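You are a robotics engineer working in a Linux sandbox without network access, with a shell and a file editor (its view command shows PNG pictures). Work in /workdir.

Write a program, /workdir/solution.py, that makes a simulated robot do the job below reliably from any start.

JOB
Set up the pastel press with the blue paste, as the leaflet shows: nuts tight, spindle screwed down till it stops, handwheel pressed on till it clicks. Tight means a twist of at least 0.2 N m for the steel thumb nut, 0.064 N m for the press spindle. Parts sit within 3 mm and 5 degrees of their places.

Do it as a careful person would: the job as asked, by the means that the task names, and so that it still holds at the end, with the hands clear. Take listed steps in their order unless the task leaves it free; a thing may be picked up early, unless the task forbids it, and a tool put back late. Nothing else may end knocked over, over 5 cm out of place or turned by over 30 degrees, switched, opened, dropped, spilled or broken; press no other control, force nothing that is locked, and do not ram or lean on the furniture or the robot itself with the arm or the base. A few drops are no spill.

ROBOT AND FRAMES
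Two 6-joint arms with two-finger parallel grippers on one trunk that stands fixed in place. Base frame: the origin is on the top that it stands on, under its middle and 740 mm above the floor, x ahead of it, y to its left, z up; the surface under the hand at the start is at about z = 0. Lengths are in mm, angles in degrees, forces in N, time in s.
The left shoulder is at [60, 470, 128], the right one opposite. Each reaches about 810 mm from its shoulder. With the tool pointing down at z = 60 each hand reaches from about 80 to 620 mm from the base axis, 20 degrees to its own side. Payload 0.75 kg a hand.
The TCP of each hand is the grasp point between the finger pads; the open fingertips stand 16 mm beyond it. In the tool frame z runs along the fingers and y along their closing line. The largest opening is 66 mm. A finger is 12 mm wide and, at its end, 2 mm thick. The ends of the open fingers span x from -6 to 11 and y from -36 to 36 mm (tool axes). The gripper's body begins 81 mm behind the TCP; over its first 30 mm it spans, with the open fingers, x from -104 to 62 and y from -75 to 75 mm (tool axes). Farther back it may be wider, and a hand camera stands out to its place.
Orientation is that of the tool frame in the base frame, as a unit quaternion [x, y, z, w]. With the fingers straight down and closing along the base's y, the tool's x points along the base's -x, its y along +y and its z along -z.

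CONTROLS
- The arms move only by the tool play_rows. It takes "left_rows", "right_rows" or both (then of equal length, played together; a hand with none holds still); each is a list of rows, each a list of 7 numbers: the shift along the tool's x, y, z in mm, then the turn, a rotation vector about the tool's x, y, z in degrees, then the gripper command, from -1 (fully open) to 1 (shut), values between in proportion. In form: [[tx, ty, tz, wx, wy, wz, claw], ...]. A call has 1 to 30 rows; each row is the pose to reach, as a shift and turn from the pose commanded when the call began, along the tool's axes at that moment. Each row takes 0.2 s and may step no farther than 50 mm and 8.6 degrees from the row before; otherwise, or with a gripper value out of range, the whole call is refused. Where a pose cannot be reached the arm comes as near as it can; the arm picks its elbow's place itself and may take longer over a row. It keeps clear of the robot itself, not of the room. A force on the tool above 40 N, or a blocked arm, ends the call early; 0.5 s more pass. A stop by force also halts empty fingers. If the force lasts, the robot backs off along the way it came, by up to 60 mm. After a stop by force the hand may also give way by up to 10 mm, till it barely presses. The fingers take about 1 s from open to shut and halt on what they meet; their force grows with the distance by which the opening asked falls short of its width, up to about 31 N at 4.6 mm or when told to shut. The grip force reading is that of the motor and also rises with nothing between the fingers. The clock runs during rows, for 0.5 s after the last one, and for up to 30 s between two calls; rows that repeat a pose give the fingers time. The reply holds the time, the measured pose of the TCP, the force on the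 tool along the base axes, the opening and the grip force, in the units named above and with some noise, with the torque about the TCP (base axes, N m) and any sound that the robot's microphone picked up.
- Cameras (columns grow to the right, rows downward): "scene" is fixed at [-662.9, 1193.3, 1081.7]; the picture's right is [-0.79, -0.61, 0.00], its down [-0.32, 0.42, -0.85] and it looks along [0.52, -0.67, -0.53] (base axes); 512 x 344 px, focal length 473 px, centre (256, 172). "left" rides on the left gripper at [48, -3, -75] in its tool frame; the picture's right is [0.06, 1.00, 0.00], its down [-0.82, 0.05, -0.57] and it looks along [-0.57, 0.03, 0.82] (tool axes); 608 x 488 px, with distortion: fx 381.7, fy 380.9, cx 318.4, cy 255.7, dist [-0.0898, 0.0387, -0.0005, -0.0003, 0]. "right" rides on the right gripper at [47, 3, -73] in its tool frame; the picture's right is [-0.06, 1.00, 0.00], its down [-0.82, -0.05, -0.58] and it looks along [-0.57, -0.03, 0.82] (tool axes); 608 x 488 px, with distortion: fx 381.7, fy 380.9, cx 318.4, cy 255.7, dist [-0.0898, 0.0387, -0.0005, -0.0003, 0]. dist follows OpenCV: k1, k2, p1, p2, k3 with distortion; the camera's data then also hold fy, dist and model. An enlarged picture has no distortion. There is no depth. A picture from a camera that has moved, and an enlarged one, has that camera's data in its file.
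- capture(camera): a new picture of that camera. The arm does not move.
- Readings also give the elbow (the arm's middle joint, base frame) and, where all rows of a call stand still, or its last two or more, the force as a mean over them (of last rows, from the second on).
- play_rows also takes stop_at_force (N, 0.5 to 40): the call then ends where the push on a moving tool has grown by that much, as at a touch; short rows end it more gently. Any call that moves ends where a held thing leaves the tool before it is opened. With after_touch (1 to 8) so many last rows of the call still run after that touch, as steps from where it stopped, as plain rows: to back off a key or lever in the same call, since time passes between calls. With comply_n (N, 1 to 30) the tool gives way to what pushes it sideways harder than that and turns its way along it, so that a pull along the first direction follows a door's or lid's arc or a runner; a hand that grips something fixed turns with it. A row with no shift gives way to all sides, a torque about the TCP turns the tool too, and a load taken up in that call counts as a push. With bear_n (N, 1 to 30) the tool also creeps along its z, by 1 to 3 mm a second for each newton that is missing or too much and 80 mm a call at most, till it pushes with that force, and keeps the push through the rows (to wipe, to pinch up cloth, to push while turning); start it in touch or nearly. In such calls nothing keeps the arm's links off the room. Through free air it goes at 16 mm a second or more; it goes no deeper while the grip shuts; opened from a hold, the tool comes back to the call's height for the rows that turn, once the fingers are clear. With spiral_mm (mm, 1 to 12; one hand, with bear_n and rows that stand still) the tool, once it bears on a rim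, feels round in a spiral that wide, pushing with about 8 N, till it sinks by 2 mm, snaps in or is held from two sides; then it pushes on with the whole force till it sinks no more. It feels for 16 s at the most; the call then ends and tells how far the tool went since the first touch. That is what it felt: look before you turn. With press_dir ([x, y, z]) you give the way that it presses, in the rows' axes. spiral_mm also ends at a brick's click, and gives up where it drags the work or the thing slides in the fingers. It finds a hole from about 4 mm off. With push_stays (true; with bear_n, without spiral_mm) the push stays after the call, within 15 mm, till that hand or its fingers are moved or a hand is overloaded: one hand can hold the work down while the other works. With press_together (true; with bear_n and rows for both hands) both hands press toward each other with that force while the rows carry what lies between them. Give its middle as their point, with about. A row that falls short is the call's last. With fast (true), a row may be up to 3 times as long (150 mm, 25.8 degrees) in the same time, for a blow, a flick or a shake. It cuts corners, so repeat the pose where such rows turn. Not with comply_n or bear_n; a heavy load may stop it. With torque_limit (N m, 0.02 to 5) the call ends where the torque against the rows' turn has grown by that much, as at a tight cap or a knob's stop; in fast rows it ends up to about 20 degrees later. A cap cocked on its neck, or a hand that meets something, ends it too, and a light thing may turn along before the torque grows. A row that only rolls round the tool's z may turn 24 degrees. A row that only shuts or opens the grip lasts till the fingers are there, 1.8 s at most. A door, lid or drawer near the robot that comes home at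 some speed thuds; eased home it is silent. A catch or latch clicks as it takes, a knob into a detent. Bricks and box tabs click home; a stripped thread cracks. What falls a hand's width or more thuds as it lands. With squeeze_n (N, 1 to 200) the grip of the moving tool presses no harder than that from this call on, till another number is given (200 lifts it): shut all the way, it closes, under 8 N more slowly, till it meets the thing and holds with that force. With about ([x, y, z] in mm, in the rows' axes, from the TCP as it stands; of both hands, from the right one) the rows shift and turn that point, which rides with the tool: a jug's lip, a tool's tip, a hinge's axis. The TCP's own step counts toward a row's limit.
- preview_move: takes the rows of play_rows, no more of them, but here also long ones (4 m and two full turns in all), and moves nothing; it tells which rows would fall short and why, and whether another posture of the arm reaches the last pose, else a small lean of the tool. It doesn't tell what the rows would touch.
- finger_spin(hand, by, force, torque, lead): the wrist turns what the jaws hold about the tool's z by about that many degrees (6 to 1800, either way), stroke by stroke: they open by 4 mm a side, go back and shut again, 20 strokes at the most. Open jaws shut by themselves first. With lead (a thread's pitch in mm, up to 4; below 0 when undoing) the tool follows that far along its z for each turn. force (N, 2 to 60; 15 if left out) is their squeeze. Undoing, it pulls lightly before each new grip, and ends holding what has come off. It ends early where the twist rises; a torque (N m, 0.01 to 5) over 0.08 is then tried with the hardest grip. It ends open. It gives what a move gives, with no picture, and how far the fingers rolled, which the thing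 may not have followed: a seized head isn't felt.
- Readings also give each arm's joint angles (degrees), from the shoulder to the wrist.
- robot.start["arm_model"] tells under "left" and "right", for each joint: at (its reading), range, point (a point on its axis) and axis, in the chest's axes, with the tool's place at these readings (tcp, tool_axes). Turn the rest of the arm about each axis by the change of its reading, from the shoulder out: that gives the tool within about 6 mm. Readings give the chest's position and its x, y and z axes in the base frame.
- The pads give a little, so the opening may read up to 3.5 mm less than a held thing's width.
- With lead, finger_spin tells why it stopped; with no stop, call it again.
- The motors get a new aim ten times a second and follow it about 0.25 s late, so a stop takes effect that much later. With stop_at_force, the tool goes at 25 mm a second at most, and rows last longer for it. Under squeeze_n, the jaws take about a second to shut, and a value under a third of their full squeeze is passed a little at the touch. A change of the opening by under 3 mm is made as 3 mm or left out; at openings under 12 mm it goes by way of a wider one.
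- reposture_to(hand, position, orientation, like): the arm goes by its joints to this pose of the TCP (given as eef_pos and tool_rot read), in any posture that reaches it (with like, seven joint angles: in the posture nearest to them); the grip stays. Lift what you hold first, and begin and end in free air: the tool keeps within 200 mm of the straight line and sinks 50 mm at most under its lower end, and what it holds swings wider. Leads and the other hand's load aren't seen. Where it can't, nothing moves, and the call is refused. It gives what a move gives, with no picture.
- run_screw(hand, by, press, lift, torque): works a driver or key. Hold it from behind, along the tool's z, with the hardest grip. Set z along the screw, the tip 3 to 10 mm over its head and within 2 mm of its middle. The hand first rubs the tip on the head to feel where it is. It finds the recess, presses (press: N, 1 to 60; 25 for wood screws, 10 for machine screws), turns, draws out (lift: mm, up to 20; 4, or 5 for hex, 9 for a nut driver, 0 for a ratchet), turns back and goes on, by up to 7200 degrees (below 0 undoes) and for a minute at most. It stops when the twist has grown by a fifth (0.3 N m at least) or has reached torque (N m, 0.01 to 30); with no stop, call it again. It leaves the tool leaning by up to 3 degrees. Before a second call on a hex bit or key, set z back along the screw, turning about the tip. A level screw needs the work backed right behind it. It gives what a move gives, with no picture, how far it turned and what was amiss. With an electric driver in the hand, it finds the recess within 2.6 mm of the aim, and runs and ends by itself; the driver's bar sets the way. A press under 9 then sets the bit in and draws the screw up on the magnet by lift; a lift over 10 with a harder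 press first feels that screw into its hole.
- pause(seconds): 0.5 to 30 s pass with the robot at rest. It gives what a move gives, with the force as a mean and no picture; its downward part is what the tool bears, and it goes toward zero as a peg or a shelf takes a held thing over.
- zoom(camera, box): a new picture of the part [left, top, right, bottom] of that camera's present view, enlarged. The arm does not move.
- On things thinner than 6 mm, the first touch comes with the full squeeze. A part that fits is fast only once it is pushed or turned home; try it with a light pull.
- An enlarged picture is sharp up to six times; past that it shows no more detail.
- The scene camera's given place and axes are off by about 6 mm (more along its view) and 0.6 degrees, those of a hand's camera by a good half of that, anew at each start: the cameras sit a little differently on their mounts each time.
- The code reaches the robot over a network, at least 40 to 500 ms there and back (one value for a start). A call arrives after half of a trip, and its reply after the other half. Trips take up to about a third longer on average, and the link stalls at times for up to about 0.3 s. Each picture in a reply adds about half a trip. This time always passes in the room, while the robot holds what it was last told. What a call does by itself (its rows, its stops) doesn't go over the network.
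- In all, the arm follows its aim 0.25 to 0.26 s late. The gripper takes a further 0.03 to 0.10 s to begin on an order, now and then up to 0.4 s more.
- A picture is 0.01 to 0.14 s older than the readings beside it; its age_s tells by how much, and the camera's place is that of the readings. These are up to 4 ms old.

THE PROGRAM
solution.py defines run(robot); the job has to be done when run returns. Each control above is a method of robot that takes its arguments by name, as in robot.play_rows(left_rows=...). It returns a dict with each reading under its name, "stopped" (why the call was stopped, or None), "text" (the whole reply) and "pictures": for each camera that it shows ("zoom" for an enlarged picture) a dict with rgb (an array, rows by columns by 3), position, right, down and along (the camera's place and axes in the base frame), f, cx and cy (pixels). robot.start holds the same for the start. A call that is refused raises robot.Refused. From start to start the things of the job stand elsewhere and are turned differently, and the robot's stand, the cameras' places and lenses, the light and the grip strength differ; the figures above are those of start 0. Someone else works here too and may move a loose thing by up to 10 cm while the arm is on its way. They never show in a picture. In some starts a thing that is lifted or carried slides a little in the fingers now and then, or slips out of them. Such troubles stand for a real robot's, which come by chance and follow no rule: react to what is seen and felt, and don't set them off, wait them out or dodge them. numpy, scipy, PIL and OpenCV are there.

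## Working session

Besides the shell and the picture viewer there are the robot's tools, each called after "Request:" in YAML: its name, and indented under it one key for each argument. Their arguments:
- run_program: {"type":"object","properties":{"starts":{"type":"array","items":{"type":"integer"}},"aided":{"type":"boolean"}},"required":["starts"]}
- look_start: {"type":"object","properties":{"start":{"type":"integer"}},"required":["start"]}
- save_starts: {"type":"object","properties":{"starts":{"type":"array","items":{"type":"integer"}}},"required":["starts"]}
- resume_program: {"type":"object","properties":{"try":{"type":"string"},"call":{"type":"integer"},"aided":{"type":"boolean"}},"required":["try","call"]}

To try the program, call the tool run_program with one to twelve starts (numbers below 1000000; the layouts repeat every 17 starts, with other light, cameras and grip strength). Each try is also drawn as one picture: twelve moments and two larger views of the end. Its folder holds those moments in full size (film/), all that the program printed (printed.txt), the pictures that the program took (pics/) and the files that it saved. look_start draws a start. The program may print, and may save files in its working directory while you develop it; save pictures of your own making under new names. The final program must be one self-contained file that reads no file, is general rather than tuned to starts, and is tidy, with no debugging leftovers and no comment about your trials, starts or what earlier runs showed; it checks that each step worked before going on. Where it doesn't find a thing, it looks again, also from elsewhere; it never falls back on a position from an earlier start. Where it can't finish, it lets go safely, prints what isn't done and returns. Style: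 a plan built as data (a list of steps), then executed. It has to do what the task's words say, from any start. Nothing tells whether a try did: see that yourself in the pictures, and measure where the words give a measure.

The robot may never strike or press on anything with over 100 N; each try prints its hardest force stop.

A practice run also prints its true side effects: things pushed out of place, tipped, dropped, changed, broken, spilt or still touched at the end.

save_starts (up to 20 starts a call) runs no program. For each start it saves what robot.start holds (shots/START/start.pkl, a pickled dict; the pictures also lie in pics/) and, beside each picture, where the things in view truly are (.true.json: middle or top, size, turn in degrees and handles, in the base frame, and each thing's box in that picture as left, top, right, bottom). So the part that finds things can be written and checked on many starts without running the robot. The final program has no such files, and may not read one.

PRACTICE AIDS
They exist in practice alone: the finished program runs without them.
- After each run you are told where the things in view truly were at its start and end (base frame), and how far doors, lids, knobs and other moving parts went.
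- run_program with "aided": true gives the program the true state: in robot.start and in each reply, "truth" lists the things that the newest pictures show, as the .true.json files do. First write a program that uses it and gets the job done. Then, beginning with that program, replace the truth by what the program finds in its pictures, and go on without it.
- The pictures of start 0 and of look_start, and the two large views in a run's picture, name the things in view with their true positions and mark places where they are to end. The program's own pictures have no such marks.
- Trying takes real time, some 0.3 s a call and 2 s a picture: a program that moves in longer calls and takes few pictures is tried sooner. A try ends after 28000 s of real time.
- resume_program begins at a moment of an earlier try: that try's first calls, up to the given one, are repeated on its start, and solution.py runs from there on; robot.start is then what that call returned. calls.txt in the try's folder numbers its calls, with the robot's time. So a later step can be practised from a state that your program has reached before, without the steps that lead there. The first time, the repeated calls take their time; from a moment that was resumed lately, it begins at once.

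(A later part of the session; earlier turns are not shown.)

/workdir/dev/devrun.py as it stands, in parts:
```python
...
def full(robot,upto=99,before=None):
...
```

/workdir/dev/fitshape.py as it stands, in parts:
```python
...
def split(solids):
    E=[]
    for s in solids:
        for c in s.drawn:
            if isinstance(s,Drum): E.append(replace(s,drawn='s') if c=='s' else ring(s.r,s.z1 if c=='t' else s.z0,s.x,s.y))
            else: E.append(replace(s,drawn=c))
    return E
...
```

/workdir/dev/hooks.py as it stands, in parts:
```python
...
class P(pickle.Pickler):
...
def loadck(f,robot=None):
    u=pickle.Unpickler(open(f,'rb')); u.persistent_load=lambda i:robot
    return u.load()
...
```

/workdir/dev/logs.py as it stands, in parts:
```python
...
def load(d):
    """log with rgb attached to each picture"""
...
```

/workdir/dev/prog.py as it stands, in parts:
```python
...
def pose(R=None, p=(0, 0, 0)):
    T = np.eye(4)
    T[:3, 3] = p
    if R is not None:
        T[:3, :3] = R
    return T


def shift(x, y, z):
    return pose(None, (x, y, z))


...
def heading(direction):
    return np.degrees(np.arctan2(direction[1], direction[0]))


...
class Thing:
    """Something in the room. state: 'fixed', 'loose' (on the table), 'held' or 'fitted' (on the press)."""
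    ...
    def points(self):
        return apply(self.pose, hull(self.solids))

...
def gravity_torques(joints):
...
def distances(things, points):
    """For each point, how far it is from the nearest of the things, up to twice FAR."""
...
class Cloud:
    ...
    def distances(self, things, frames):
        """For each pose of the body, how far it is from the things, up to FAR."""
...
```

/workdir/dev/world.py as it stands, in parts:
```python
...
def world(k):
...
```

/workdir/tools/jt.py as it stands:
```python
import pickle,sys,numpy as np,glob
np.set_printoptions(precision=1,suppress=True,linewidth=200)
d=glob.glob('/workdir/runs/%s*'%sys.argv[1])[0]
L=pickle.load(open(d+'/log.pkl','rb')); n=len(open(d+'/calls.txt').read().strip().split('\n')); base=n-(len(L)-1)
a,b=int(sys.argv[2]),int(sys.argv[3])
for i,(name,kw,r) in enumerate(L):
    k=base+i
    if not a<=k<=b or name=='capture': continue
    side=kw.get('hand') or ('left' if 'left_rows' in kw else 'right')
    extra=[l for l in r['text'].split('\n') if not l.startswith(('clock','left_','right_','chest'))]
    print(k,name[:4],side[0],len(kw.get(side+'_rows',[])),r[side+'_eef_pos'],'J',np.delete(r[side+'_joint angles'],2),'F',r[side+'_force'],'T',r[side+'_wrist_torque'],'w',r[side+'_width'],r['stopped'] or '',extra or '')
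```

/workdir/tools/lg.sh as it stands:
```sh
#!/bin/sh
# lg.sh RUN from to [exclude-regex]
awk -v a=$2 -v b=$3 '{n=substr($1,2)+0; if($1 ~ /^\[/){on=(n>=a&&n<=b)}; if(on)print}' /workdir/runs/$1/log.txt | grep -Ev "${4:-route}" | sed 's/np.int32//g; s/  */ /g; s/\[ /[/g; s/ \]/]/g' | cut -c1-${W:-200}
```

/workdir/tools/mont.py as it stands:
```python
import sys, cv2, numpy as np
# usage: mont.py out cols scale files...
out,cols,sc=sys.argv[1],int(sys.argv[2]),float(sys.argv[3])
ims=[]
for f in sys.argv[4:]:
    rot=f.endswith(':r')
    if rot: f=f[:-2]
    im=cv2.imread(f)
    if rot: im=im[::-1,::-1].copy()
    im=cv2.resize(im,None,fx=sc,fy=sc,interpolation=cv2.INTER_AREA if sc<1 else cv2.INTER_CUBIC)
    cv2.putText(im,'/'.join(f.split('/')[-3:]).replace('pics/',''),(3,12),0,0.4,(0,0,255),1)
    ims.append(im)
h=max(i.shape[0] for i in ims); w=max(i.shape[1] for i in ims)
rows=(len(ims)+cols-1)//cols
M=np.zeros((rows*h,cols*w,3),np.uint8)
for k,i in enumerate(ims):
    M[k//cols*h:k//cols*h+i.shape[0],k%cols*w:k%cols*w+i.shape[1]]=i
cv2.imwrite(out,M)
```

```bash
cd /workdir && cat > tmp/t31.py <<'E'
import glob,re,numpy as np,pickle,sys
sys.path.insert(0,'dev'); from prog import *
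np.set_printoptions(precision=1,suppress=True,linewidth=200)
R=[]
for f in sorted(glob.glob('runs/03[1-6]*/log.txt')):
    try: L=pickle.load(open(f[:-3]+'pkl','rb'))
    except Exception: continue
    if L[0][2]['clock']>1: continue
    cur=None; act=None
    for l in open(f):
        w=l.split()
        if len(w)>3 and w[1]=='ACTION': act=w[2]
        if len(w)>3 and w[1]=='GRIP': cur=(w[2],w[3])
        if len(w)>2 and w[1]=='gripped' and act=='deliver':
            n=int(w[0][1:-1]); s=cur[1]; a,b=L[n][2],L[n+1][2]
            q=np.delete(b[s+'_joint angles'],2)*(vec(-1,1,1,-1,1,-1) if s=='left' else 1)
            R.append((cur[0],round(norm(np.array(a[s+'_eef_pos'])[:2]-SHOULDERS[s][:2])),round(gravity_torques(q)[0,1],1),round(b[s+'_eef_pos'][2]-a[s+'_eef_pos'][2]),b[s+'_force'][2],len(L[n+1][1][s+'_rows'])))
for k in ('barrel','die','tray','yoke'):
    print(k,' '.join('%d/%.1f:%d(%.0f)'%r[1:5] for r in sorted(set(R)) if r[0]==k))
E
python3 tmp/t31.py
```

```text
barrel 185/2.1:45(-6) 211/4.2:45(-6) 225/4.8:42(-6) 226/4.8:42(-7) 226/4.8:42(-6) 226/4.8:43(-7) 231/3.9:43(-6) 292/3.5:43(-7) 293/5.3:43(-6) 294/5.3:44(-7) 328/4.7:43(-6) 329/4.7:43(-6) 331/4.7:44(-6) 335/5.1:42(-6) 339/5.4:42(-6) 344/5.4:42(-6) 345/5.5:42(-6) 345/5.5:43(-7) 346/5.2:42(-8) 367/4.9:42(-6) 369/4.9:41(-6) 369/5.5:43(-7) 374/5.7:40(-8) 389/6.3:40(-6) 415/8.0:40(-7) 424/7.0:42(-6) 491/7.8:40(-7) 492/7.8:40(-6) 493/7.1:39(-7) 494/7.8:40(-7) 499/8.0:38(-6) 500/8.0:39(-6) 520/8.4:39(-6) 541/7.4:38(-6) 550/8.6:37(-6) 551/8.6:37(-7) 556/9.0:40(-6) 556/9.0:42(-6) 557/9.0:42(-6) 576/9.2:41(-7) 578/9.2:39(-6) 579/9.2:39(-5) 587/9.3:40(-6) 589/9.3:38(-7) 589/9.3:39(-7) 591/9.3:35(-5) 605/9.3:35(-6) 605/9.5:37(-6) 606/9.5:37(-7) 612/9.3:37(-6) 613/9.3:37(-6) 616/8.3:35(-6) 616/8.3:37(-6) 654/9.8:34(-7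) 669/9.3:32(-6) 671/9.7:34(-7) 704/10.1:15(-8)
die 160/3.4:45(-5) 165/3.8:45(-6) 166/3.9:31(-3) 208/2.3:44(-6) 214/2.7:44(-6) 226/5.1:44(-6) 227/5.1:46(-3) 228/5.1:43(-6) 229/5.1:44(-6) 236/2.7:42(-5) 236/2.7:44(-6) 251/4.4:47(-1) 260/5.4:46(-5) 261/3.2:44(-7) 264/5.6:45(-6) 265/5.7:45(-5) 276/3.7:47(1) 277/3.8:45(-5) 300/3.3:44(-6) 306/5.3:43(-5) 311/3.3:44(-6) 311/4.1:42(-6) 313/4.7:44(1) 330/3.2:45(-5) 331/4.8:44(-5) 331/4.8:45(-5) 333/4.8:44(-5) 349/4.8:43(-6) 351/4.9:45(-6) 353/4.7:43(-6) 354/5.3:43(-6) 355/5.3:41(-6) 355/5.3:42(-6) 358/5.1:45(-6) 359/5.2:45(-5) 362/5.2:45(-5) 362/7.0:43(-5) 363/5.2:44(-6) 366/5.0:45(-5) 367/5.0:42(-6) 373/5.0:45(-6) 377/5.2:48(-2) 380/5.7:45(-5) 384/5.6:46(-5) 385/5.8:44(-5) 385/5.8:45(-6) 386/5.8:43(-5) 391/5.3:41(-6) 399/5.7:44(-5) 414/5.7:42(-6) 418/5.9:45(-5) 419/5.8:44(-5) 420/5.6:45(-5) 420/6.0:44(-6) 423/5.9:41(-6) 428/6.7:42(-5) 429/6.2:40(-5) 429/6.7:42(-6) 437/6.8:44(-5) 444/7.0:42(-6) 462/6.0:43(-6) 475/6.5:44(-6) 476/6.2:43(-5) 478/6.3:42(-5) 479/6.3:41(-6) 480/6.4:42(-6) 482/6.5:44(-6) 483/6.5:41(-6) 485/7.8:42(-6) 486/7.8:43(-5) 517/8.4:40(-5) 518/8.4:39(-6) 519/8.5:41(-5) 528/8.5:41(-5) 529/8.6:43(-5) 538/7.4:39(-6) 554/9.1:44(-4) 555/9.2:42(-5) 567/8.0:39(-6) 588/8.1:38(-6) 589/8.1:38(-6) 589/8.1:38(-5) 589/8.1:38(-5) 621/8.8:38(-6) 684/9.7:44(-6) 695/9.9:41(-6) 698/10.0:34(-6) 698/10.0:36(-5) 702/10.1:36(-6) 703/10.1:37(-6)
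tray 173/2.4:44(-5) 173/2.4:45(-5) 187/3.0:45(-4) 189/3.0:45(-4) 203/2.1:44(-4) 203/2.1:45(-3) 205/3.3:46(-4) 205/3.3:46(-3) 206/3.3:46(-4) 206/3.3:47(-3) 232/2.9:46(-4) 233/2.7:45(-5) 234/2.7:45(-5) 234/2.7:46(-2) 234/2.9:46(-4) 237/3.0:46(-4) 261/3.5:43(-4) 261/3.5:44(-3) 266/3.4:45(-4) 271/3.6:46(-4) 274/3.6:47(-3) 276/3.7:48(-4) 299/4.1:46(-4) 309/4.3:45(-4) 329/4.7:45(-3) 329/4.7:46(-3) 329/4.8:45(-4) 330/4.7:45(-4) 331/5.3:45(-3) 334/5.3:45(-4) 334/5.3:45(-3) 350/4.8:46(-4) 350/4.9:44(-4) 367/5.5:45(-3) 383/5.8:46(-3) 384/5.9:45(-4) 385/5.9:44(-4) 417/6.1:40(-7) 482/7.7:45(-4) 484/7.7:46(-3) 537/8.6:39(-7) 601/9.6:42(-3) 602/9.6:43(-4)
yoke 170/1.6:45(-6) 179/2.3:44(-10) 180/2.3:43(-9) 180/2.3:44(-8) 191/1.9:45(-6) 204/2.2:44(-6) 209/2.2:44(-5) 211/2.3:45(-5) 211/2.3:46(0) 212/2.4:44(-5) 212/2.5:45(-7) 212/2.5:45(-5) 229/2.7:44(-7) 239/3.0:46(-5) 241/2.9:44(-6) 241/2.9:46(-5) 244/3.0:44(-6) 267/4.6:45(-6) 267/4.6:46(-5) 272/3.5:44(-6) 273/3.7:45(-6) 298/2.9:45(-5) 299/3.6:45(-5) 300/3.0:43(-6) 301/3.7:44(-4) 302/3.7:46(-5) 342/6.1:43(-5) 356/5.4:44(-4) 356/5.4:45(-6) 357/5.5:43(-5) 389/7.0:44(-4) 408/6.2:45(-2) 408/6.3:43(-6) 408/6.3:44(-5) 408/6.3:45(-4) 409/6.3:43(-5) 411/6.8:45(-4) 538/7.7:43(-4) 540/8.8:44(-6) 541/8.8:43(-5) 587/9.4:42(-4) 588/9.5:36(-6) 589/9.5:40(-4) 599/9.6:43(-4) 601/9.6:41(-5) 601/9.7:43(-4)
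```

```bash
cd /workdir && W=200 sh tools/lg.sh 034_start36 112 145 "rated|route"; python3 tools/jt.py 034_start36 120 130 | cut -c1-170; grep -h TROUBLE runs/03[1-6]*/log.txt | sed 's/\[[0-9]*\] //' | sort | uniq -c | sort -rn
```

```text
[112] slide [0.83 0.31 -0.41] [-7.1 -5.9 2.4]
[113] slide [0.85 0.51 -0.58] [-8.6 -7.8 4.]
[117] locate tray 0.97 94 1.18 False [0.16 0.5 0.36 -0.02 0.1 -0.16]
[117] TRUTH tray true-believed [0.5 1. 0.35] at [-25. 1. 16.] yaw 90.0 tilt 0 believed tilt 0.0
[117] sight tray 0.98 94 [0.49 1.3 0.51 0.01 -0. -0.11]
[118] CHECKPOINT done 1 tray 266.0
[118] ACTION deliver die 266.0
[118] GRIP die right cost 55.8 lean 58.0 [466.73 107.98 0.]
[120] sight die 0.84 372 [0.64 -0.92 0.47 -0.03 -0.02 -0.04]
[122] sight die 0.92 617 [-0.24 0.15 0.65 -0.05 -0.01 -1.54]
[122] settle [1.24 -0.44 0.56]
[123] settle [0.49 0.55 0.48]
[123] lower 14.97 [460.28 104.67] [0.4 1.4 2.5]
[124] lower 8.32 [460.16 104.2] [0.1 1.8 1.1]
[125] lower -2.45 [460.04 103.2] [-0.9 -1.2 2.2]
[126] reached [-2.37 0.81 -1.21]
[127] TROUBLE the die was not gripped
[129] ACTION deliver die 290.1
[129] GRIP die right cost 62.64 lean 58.0 [467.05 107.37 0.]
[131] sight die 0.84 371 [2.04 0.14 0.49 -0.04 0.07 0.05]
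[133] sight die 0.94 604 [1.67 0.36 0.51 -0.04 0.02 -0.14]
[133] settle [-0.03 0.56 1.95]
[133] lower 16.39 [460.55 104.98] [1.2 1.7 0.8]
[134] lower 6.54 [460.37 104.21] [-2.9 -3.6 0.5]
[135] lower 1.71 [460.83 103.73] [-0.3 1. 1.4]
[136] lower 0.05 [460.83 103.75] [-0.1 -0.4 1.8]
[137] reached [-0.3 0.78 0.01]
[138] gripped [-0.63 1.04 0.43] 38.5 26.0 [0. -1.4 0.1]
[142] held die 0.85 636 [-0.54 0.18 0.07 0.08 -0.03 -0.13]
[142] sight press 0.99 262 [0.27 -0.2 0.72 -0.06 -0.04 -0.07]
[142] hover [-6.08 1.41 39.29 -0.12 0.49 0.13]
[142] TRUTH die true-believed [0.94 -0.44 -0.29] at [-5. 1. 109.] yaw -54.0 tilt 0 believed tilt 0.51
[143] settle [-0.33 -0.45 0.04]
[144] settle [-0.2 0.01 -0.62]
[145] held die 0.89 637 [0.05 -0.01 -0.07 0.03 -0.03 -0.05]
[145] sight press 0.89 252 [0.09 -0.01 0.22 0.02 -0.08 -0.01]
[145] hover [-0.38 -0.06 -0.74 0.05 0.11 0.05]
[145] TRUTH die true-believed [0.35 0.07 0.74] at [0. 0. 70.] yaw -54.0 tilt 0 believed tilt 0.12
[145] lower 15.27 [350.82 -101.18] [0. 0.6 -0.9]
121 play r 21 [463.9, 99.6, 49.9] J [ 63.4  53.7  55.7 -61.1  37.5  82.6] F [0.5, 0.7, 1.1] T [-0.04, 0.06, -0.09] w 57.6  ["right joints allow a turn about the tool's z 
123 play r 8 [463.1, 100.4, 49.9] J [ 63.5  53.9  55.2 -60.2  37.7  81.9] F [0.4, 1.4, 2.5] T [-0.05, 0.03, -0.1] w 57.6  ["right joints allow a turn about the tool's z o
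124 play r 3 [463.1, 100.0, 43.2] J [ 63.5  54.3  55.7 -61.2  37.2  83.3] F [0.1, 1.8, 1.1] T [-0.05, 0.06, -0.11] w 57.6  ["right joints allow a turn about the tool's z 
125 play r 3 [462.9, 98.8, 32.5] J [ 63.4  55.2  56.  -62.1  36.8  84.3] F [-0.9, -1.2, 2.2] T [-0.03, 0.03, -0.09] w 57.6  ["right joints allow a turn about the tool's z
126 play r 1 [462.8, 99.0, 32.3] J [ 63.4  55.2  56.  -62.1  36.8  84.3] F [0.0, 0.5, -1.3] T [0.07, -0.01, 0.09] w 57.6  ["right joints allow a turn about the tool's z o
127 play r 1 [462.7, 99.0, 32.5] J [ 63.5  55.2  55.9 -61.9  36.9  84.4] F [1.6, 3.1, -0.1] T [-0.02, 0.05, -0.12] w 48.6  ["right joints allow a turn about the tool's z 
128 play r 1 [462.7, 98.9, 32.5] J [ 63.5  55.2  55.9 -61.8  36.9  84.2] F [0.5, 0.9, -1.3] T [0.0, 0.03, -0.06] w 58.7  ["right joints allow a turn about the tool's z of
129 play r 6 [458.3, 102.1, 62.4] J [ 64.   52.9  54.2 -57.4  39.6  78.9] F [0.8, -1.1, -2.6] T [0.06, -0.02, 0.06] w 58.7  ["right joints allow a turn about the tool's z
130 play r 9 [391.1, 71.2, 82.3] J [ 69.6  39.8  75.6 -67.6  41.4  95. ] F [3.5, 6.6, -2.7] T [0.07, 0.08, 0.08] w 58.7  ["right joints allow a turn about the tool's z of
     59 TROUBLE dropped on purpose
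     10 TROUBLE the spindle is out of reach
      9 TROUBLE the yoke is out of reach
      9 TROUBLE the die has left the fingers
      9 TROUBLE no tray is to be seen
      8 TROUBLE the nut is out of reach
      7 TROUBLE the yoke has left the fingers
      7 TROUBLE the die is out of reach
      6 TROUBLE the spindle is not where it was
      6 TROUBLE the nut is not where it was
      5 TROUBLE no nut is to be seen
      4 TROUBLE the tray has swung in the fingers
      4 TROUBLE the slug has left the fingers
      4 TROUBLE the nut has left the fingers
      4 TROUBLE the handwheel is not where it was
      4 TROUBLE no spindle is to be seen
      3 TROUBLE the die is not where it was
      2 TROUBLE the tray is not where it was
      2 TROUBLE the tray does not sit as it should
      2 TROUBLE the slug is not where it was
      2 TROUBLE the right hand was stopped on its way
      2 TROUBLE the handwheel has left the fingers
      2 TROUBLE the die was not gripped
      2 TROUBLE the barrel is not where it was
      2 TROUBLE the barrel has swung in the fingers
      2 TROUBLE the barrel has left the fingers
      1 TROUBLE there is no clear way for the right arm
      1 TROUBLE the yoke is not where it was
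      1 TROUBLE the yoke has swung in the fingers
      1 TROUBLE the spindle has left the fingers
      1 TROUBLE the right arm was stopped on its way
      1 TROUBLE the right arm does not come to rest where it should
      1 TROUBLE the piston is not where it was
      1 TROUBLE the piston has left the fingers
      1 TROUBLE the nut does not sit as it should
      1 TROUBLE the die has swung in the fingers
```

```bash
cd /workdir && ls runs/036_start51/pics | grep -E "^(23|24|25).*png" | tr '\n' ' '; rm -f tmp/a.png; python3 tools/mont.py tmp/a.png 2 0.9 $(ls runs/036_start51/pics/{235,237,241,251}_*.png)
```

```text
236_right.png 240_right.png 242_right.png 253_right.png 256_right.png ls: cannot access 'runs/036_start51/pics/235_*.png': No such file or directory
ls: cannot access 'runs/036_start51/pics/237_*.png': No such file or directory
ls: cannot access 'runs/036_start51/pics/241_*.png': No such file or directory
ls: cannot access 'runs/036_start51/pics/251_*.png': No such file or directory
Traceback (most recent call last):
  File "/workdir/tools/mont.py", line 13, in <module>
    h=max(i.shape[0] for i in ims); w=max(i.shape[1] for i in ims)
ValueError: max() iterable argument is empty
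```

View /workdir/tmp/a.png

```text
The path /workdir/tmp/a.png does not exist. Please provide a valid path.
```

```bash
cd /workdir && python3 tools/mont.py tmp/a.png 2 0.9 runs/036_start51/pics/{236,240,242,253}_right.png
```

```text
(no output)
```

View /workdir/tmp/a.png

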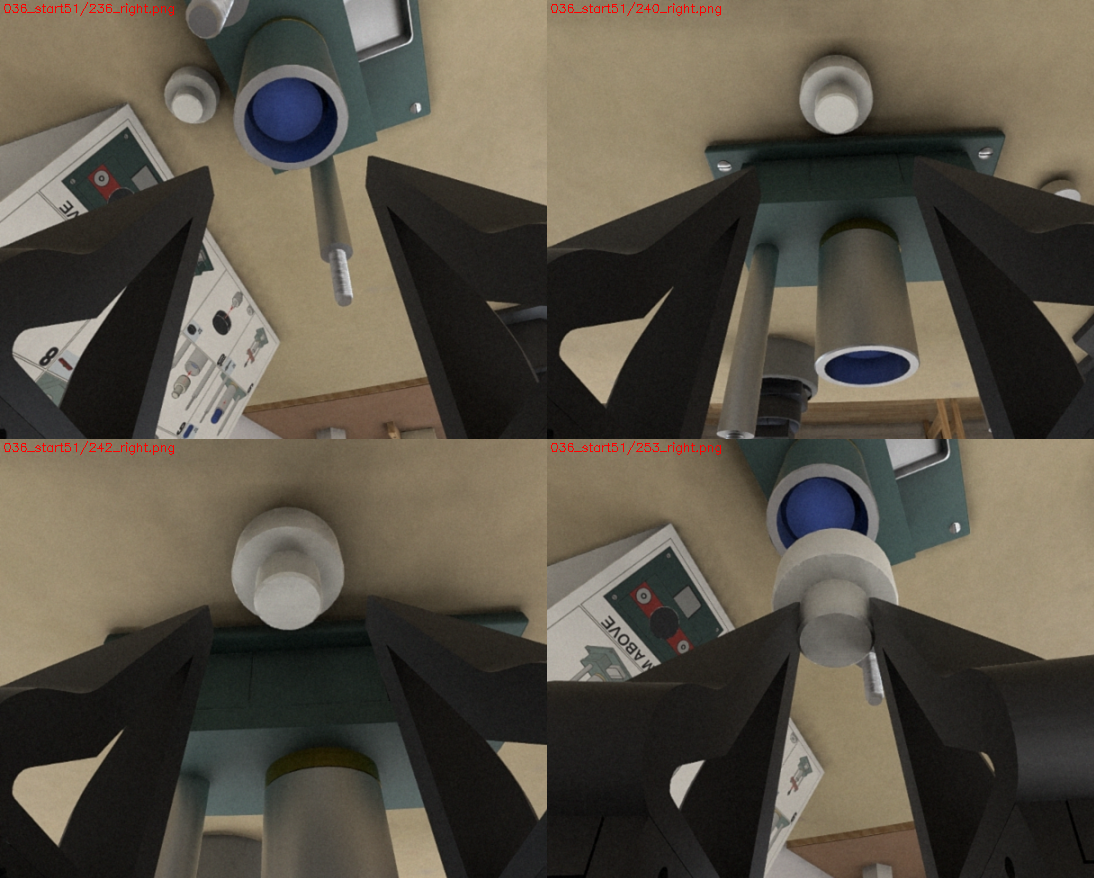

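```bash
cd /workdir && cat > tools/pic.py <<'E'
import sys,glob
d=glob.glob('/workdir/runs/%s*'%sys.argv[1])[0]
caps=[int(l.split()[0]) for l in open(d+'/calls.txt') if l.split()[-1]=='capture']
files=sorted((f for f in glob.glob(d+'/pics/*.png') if '/000_' not in f),key=lambda f:int(f.split('/')[-1].split('_')[0]))
for n in map(int,sys.argv[2:]): print(files[max(i for i,c in enumerate(caps) if c<=n)])
E
rm -f tmp/a.png; python3 tools/mont.py tmp/a.png 2 0.9 $(python3 tools/pic.py 036_start51 235 237 241 251)
```

```text
(no output)
```

View /workdir/tmp/a.png

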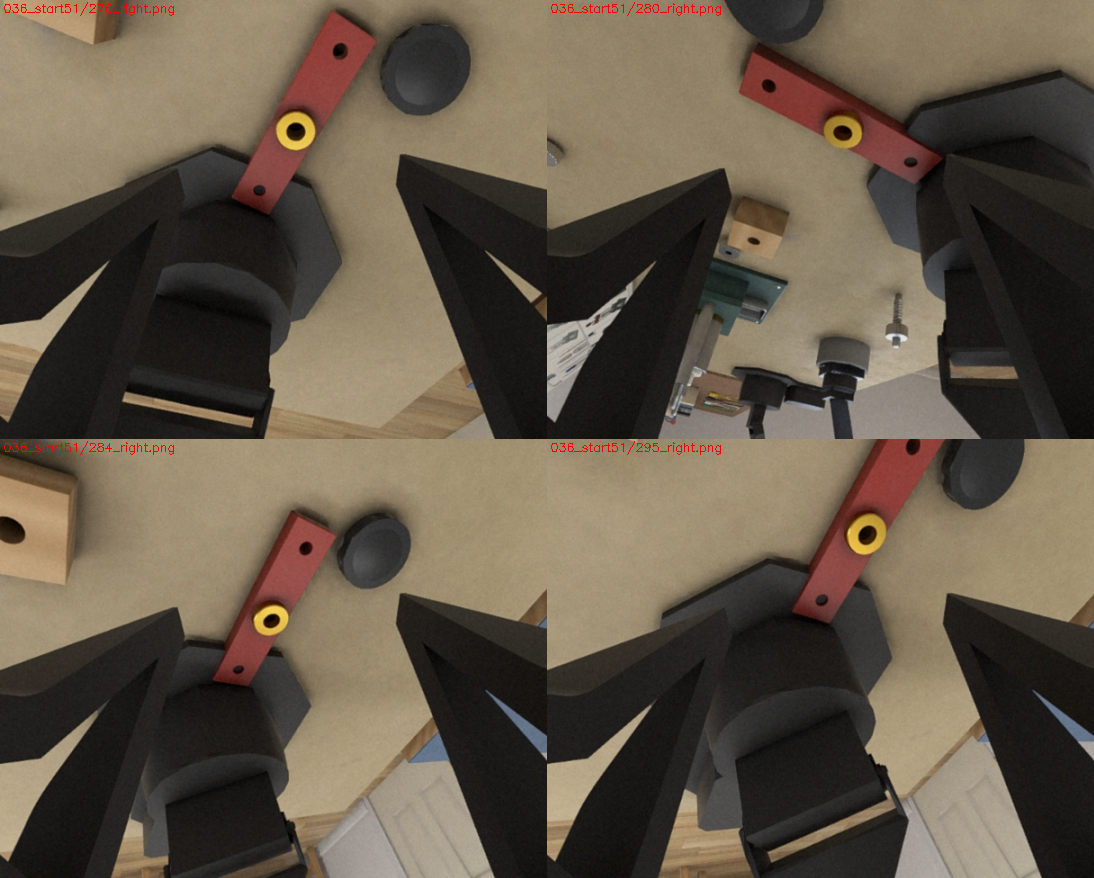

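```bash
cd /workdir && cat > tmp/t32.py <<'E'
import sys; sys.path.insert(0,'dev')
from world import *
import hooks
for k in range(17):
    arms,room=world(k); P=room.all('press')[0]; st=PLAN[0]
    t=Thing('tray',P.pose@shift(*st.entry)@st.seat)
    pts=np.vstack([t.points+(0,0,z) for z in range(0,60,10)])
    print(k,sorted((round(distances([o],pts).min()),o.kind) for o in room.things if o.kind not in('press','tray'))[:2], [ (t.at[:2]-P.at[:2]).round() for t in room.all('spindle')])
f=hooks.loadck(sorted(glob.glob('runs/036_start48/ck/*'))[0])
for t in f.room.things: print(t.kind,t.at.round(),round(heading(t.pose[:,0])))
E
python3 tmp/t32.py; rm -f tmp/a.png; python3 tools/mont.py tmp/a.png 2 0.9 $(python3 tools/pic.py 036_start48 80 95 117) runs/036_start48/film/04*.png
```

```text
0 [(74, 'mast foot'), (80, 'arm base')] [array([-230., -156.])]
1 [(80, 'arm base'), (80, 'arm base')] [array([104., -49.])]
2 [(50, 'barrel'), (80, 'arm base')] [array([ -31., -141.])]
3 [(80, 'arm base'), (80, 'arm base')] [array([ -70., -185.])]
4 [(20, 'handwheel'), (80, 'arm base')] [array([ -49., -185.])]
5 [(80, 'arm base'), (80, 'arm base')] [array([ -98., -230.])]
6 [(41, 'piston'), (71, 'nut')] [array([-159., -359.])]
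7 [(-2, 'nut'), (80, 'arm base')] [array([  97., -176.])]
8 [(52, 'mast foot'), (66, 'mast')] [array([-133., -240.])]
9 [(80, 'arm base'), (80, 'arm base')] [array([-209., -171.])]
10 [(74, 'mast foot'), (80, 'arm base')] [array([107.,  26.])]
11 [(46, 'spindle'), (80, 'arm base')] [array([-140.,  -85.])]
12 [(72, 'spindle'), (80, 'arm base')] [array([-131., -111.])]
13 [(28, 'nut'), (80, 'arm base')] [array([ -94., -135.])]
14 [(4, 'spindle'), (80, 'arm base')] [array([-176.,   -2.])]
15 [(50, 'mast foot'), (64, 'mast')] [array([ 228., -285.])]
16 [(25, 'yoke'), (80, 'arm base')] [array([186., -82.])]
arm base [ 60. 470.   0.] 0
arm base [  60. -470.    0.] 0
mast foot [0. 0. 0.] 0
mast [ 0.  0. 60.] 0
press [ 360. -102.    0.] 0
leaflet [503. 320.   0.] 2
wall [ 360. -102.    0.] 0
handwheel [ 432. -423.    0.] 0
spindle [ 184. -104.    0.] 0
barrel [403. 316.   0.] 0
nut [ 444. -287.    0.] 0
yoke [ 546. -139.    0.] 115
holder [ 334. -322.    0.] 89
die [183.  29.   0.] 0
nut [ 587. -331.    0.] 0
tray [294.  85.   0.] 169
slug [423. 165.   0.] 0
piston [289. 231.   0.] 0
tub [ 698. -482.    0.] 0
tub [ 685. -598.    0.] 0
tub [ 698. -715.    0.] 0
```

View /workdir/tmp/a.png

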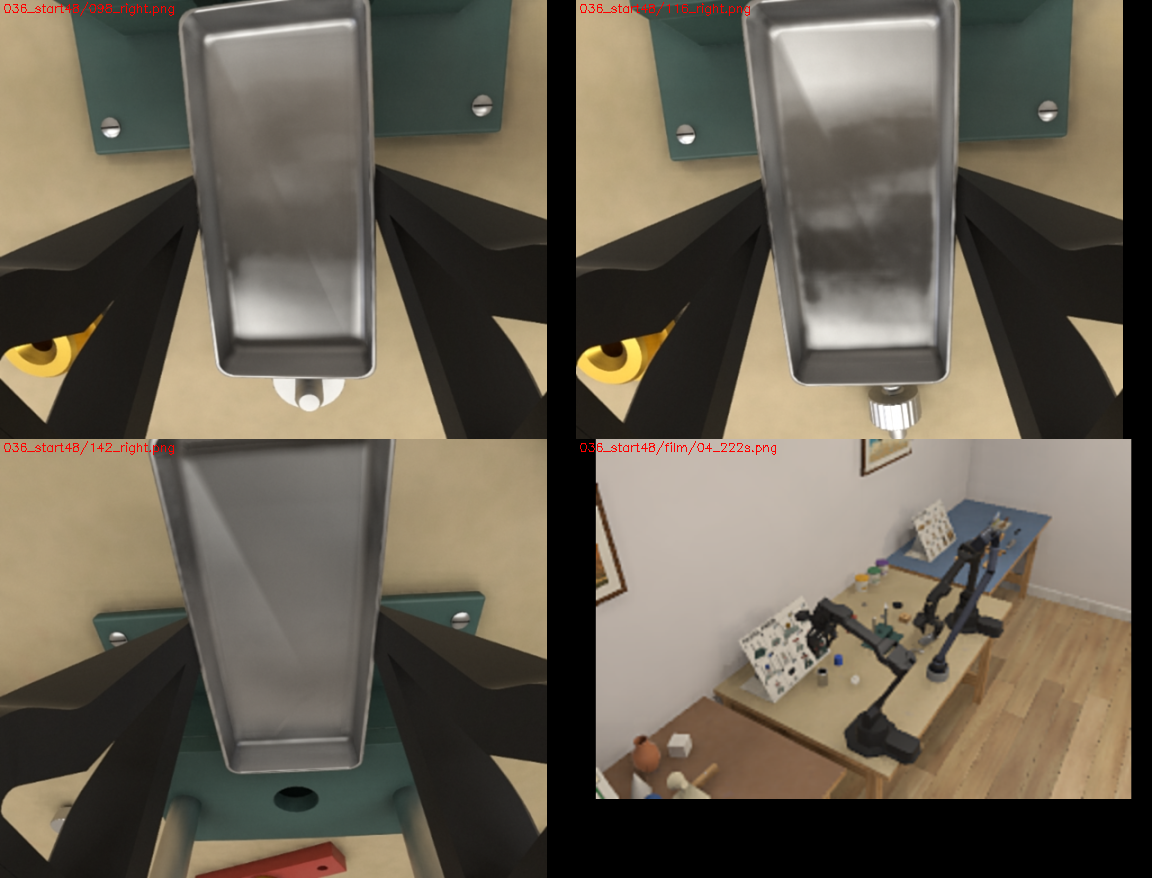

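```bash
cd /workdir && cat > tmp/t33.py <<'E'
import sys; sys.path.insert(0,'dev')
from world import *
im=np.full((800,800,3),255,np.uint8); px=lambda p:(int(400-p[1]*1.2),int(400-p[0]*1.2))
out=[]
for k in range(17):
    arms,room=world(k); P=room.all('press')[0]
    for t in room.things:
        if t.kind in TIPS or t.kind in('press','holder'):
            pts=t.points[:,:2]-P.at[:2]; h=cv2.convexHull(np.array([px(p) for p in pts]))
            cv2.polylines(im,[h],True,(200,0,0) if t.kind in TIPS else (0,120,0),1); cv2.putText(im,t.kind[:2]+str(k),px(t.at[:2]-P.at[:2]+(0,10)),0,0.3,(0,0,0))
            if t.kind in TIPS:
                out.append((round(distances([P],t.points).min()),k,t.kind))
cv2.rectangle(im,px((-158.5,25.5)),px((30,-25.5)),(0,0,255)); cv2.imwrite('tmp/a.png',im); print(sorted(out)[:25])
E
rm -f tmp/a.png; python3 tmp/t33.py
```

```text
[(7, 7, 'tray'), (8, 1, 'die'), (10, 0, 'piston'), (13, 9, 'barrel'), (19, 2, 'barrel'), (19, 15, 'nut'), (20, 4, 'piston'), (20, 10, 'slug'), (20, 12, 'tray'), (23, 2, 'slug'), (23, 8, 'barrel'), (24, 13, 'nut'), (25, 2, 'nut'), (30, 3, 'slug'), (33, 4, 'handwheel'), (33, 10, 'handwheel'), (33, 11, 'piston'), (34, 4, 'nut'), (34, 13, 'spindle'), (35, 16, 'nut'), (35, 16, 'yoke'), (37, 6, 'barrel'), (38, 12, 'nut'), (38, 12, 'spindle'), (39, 0, 'nut')]
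```

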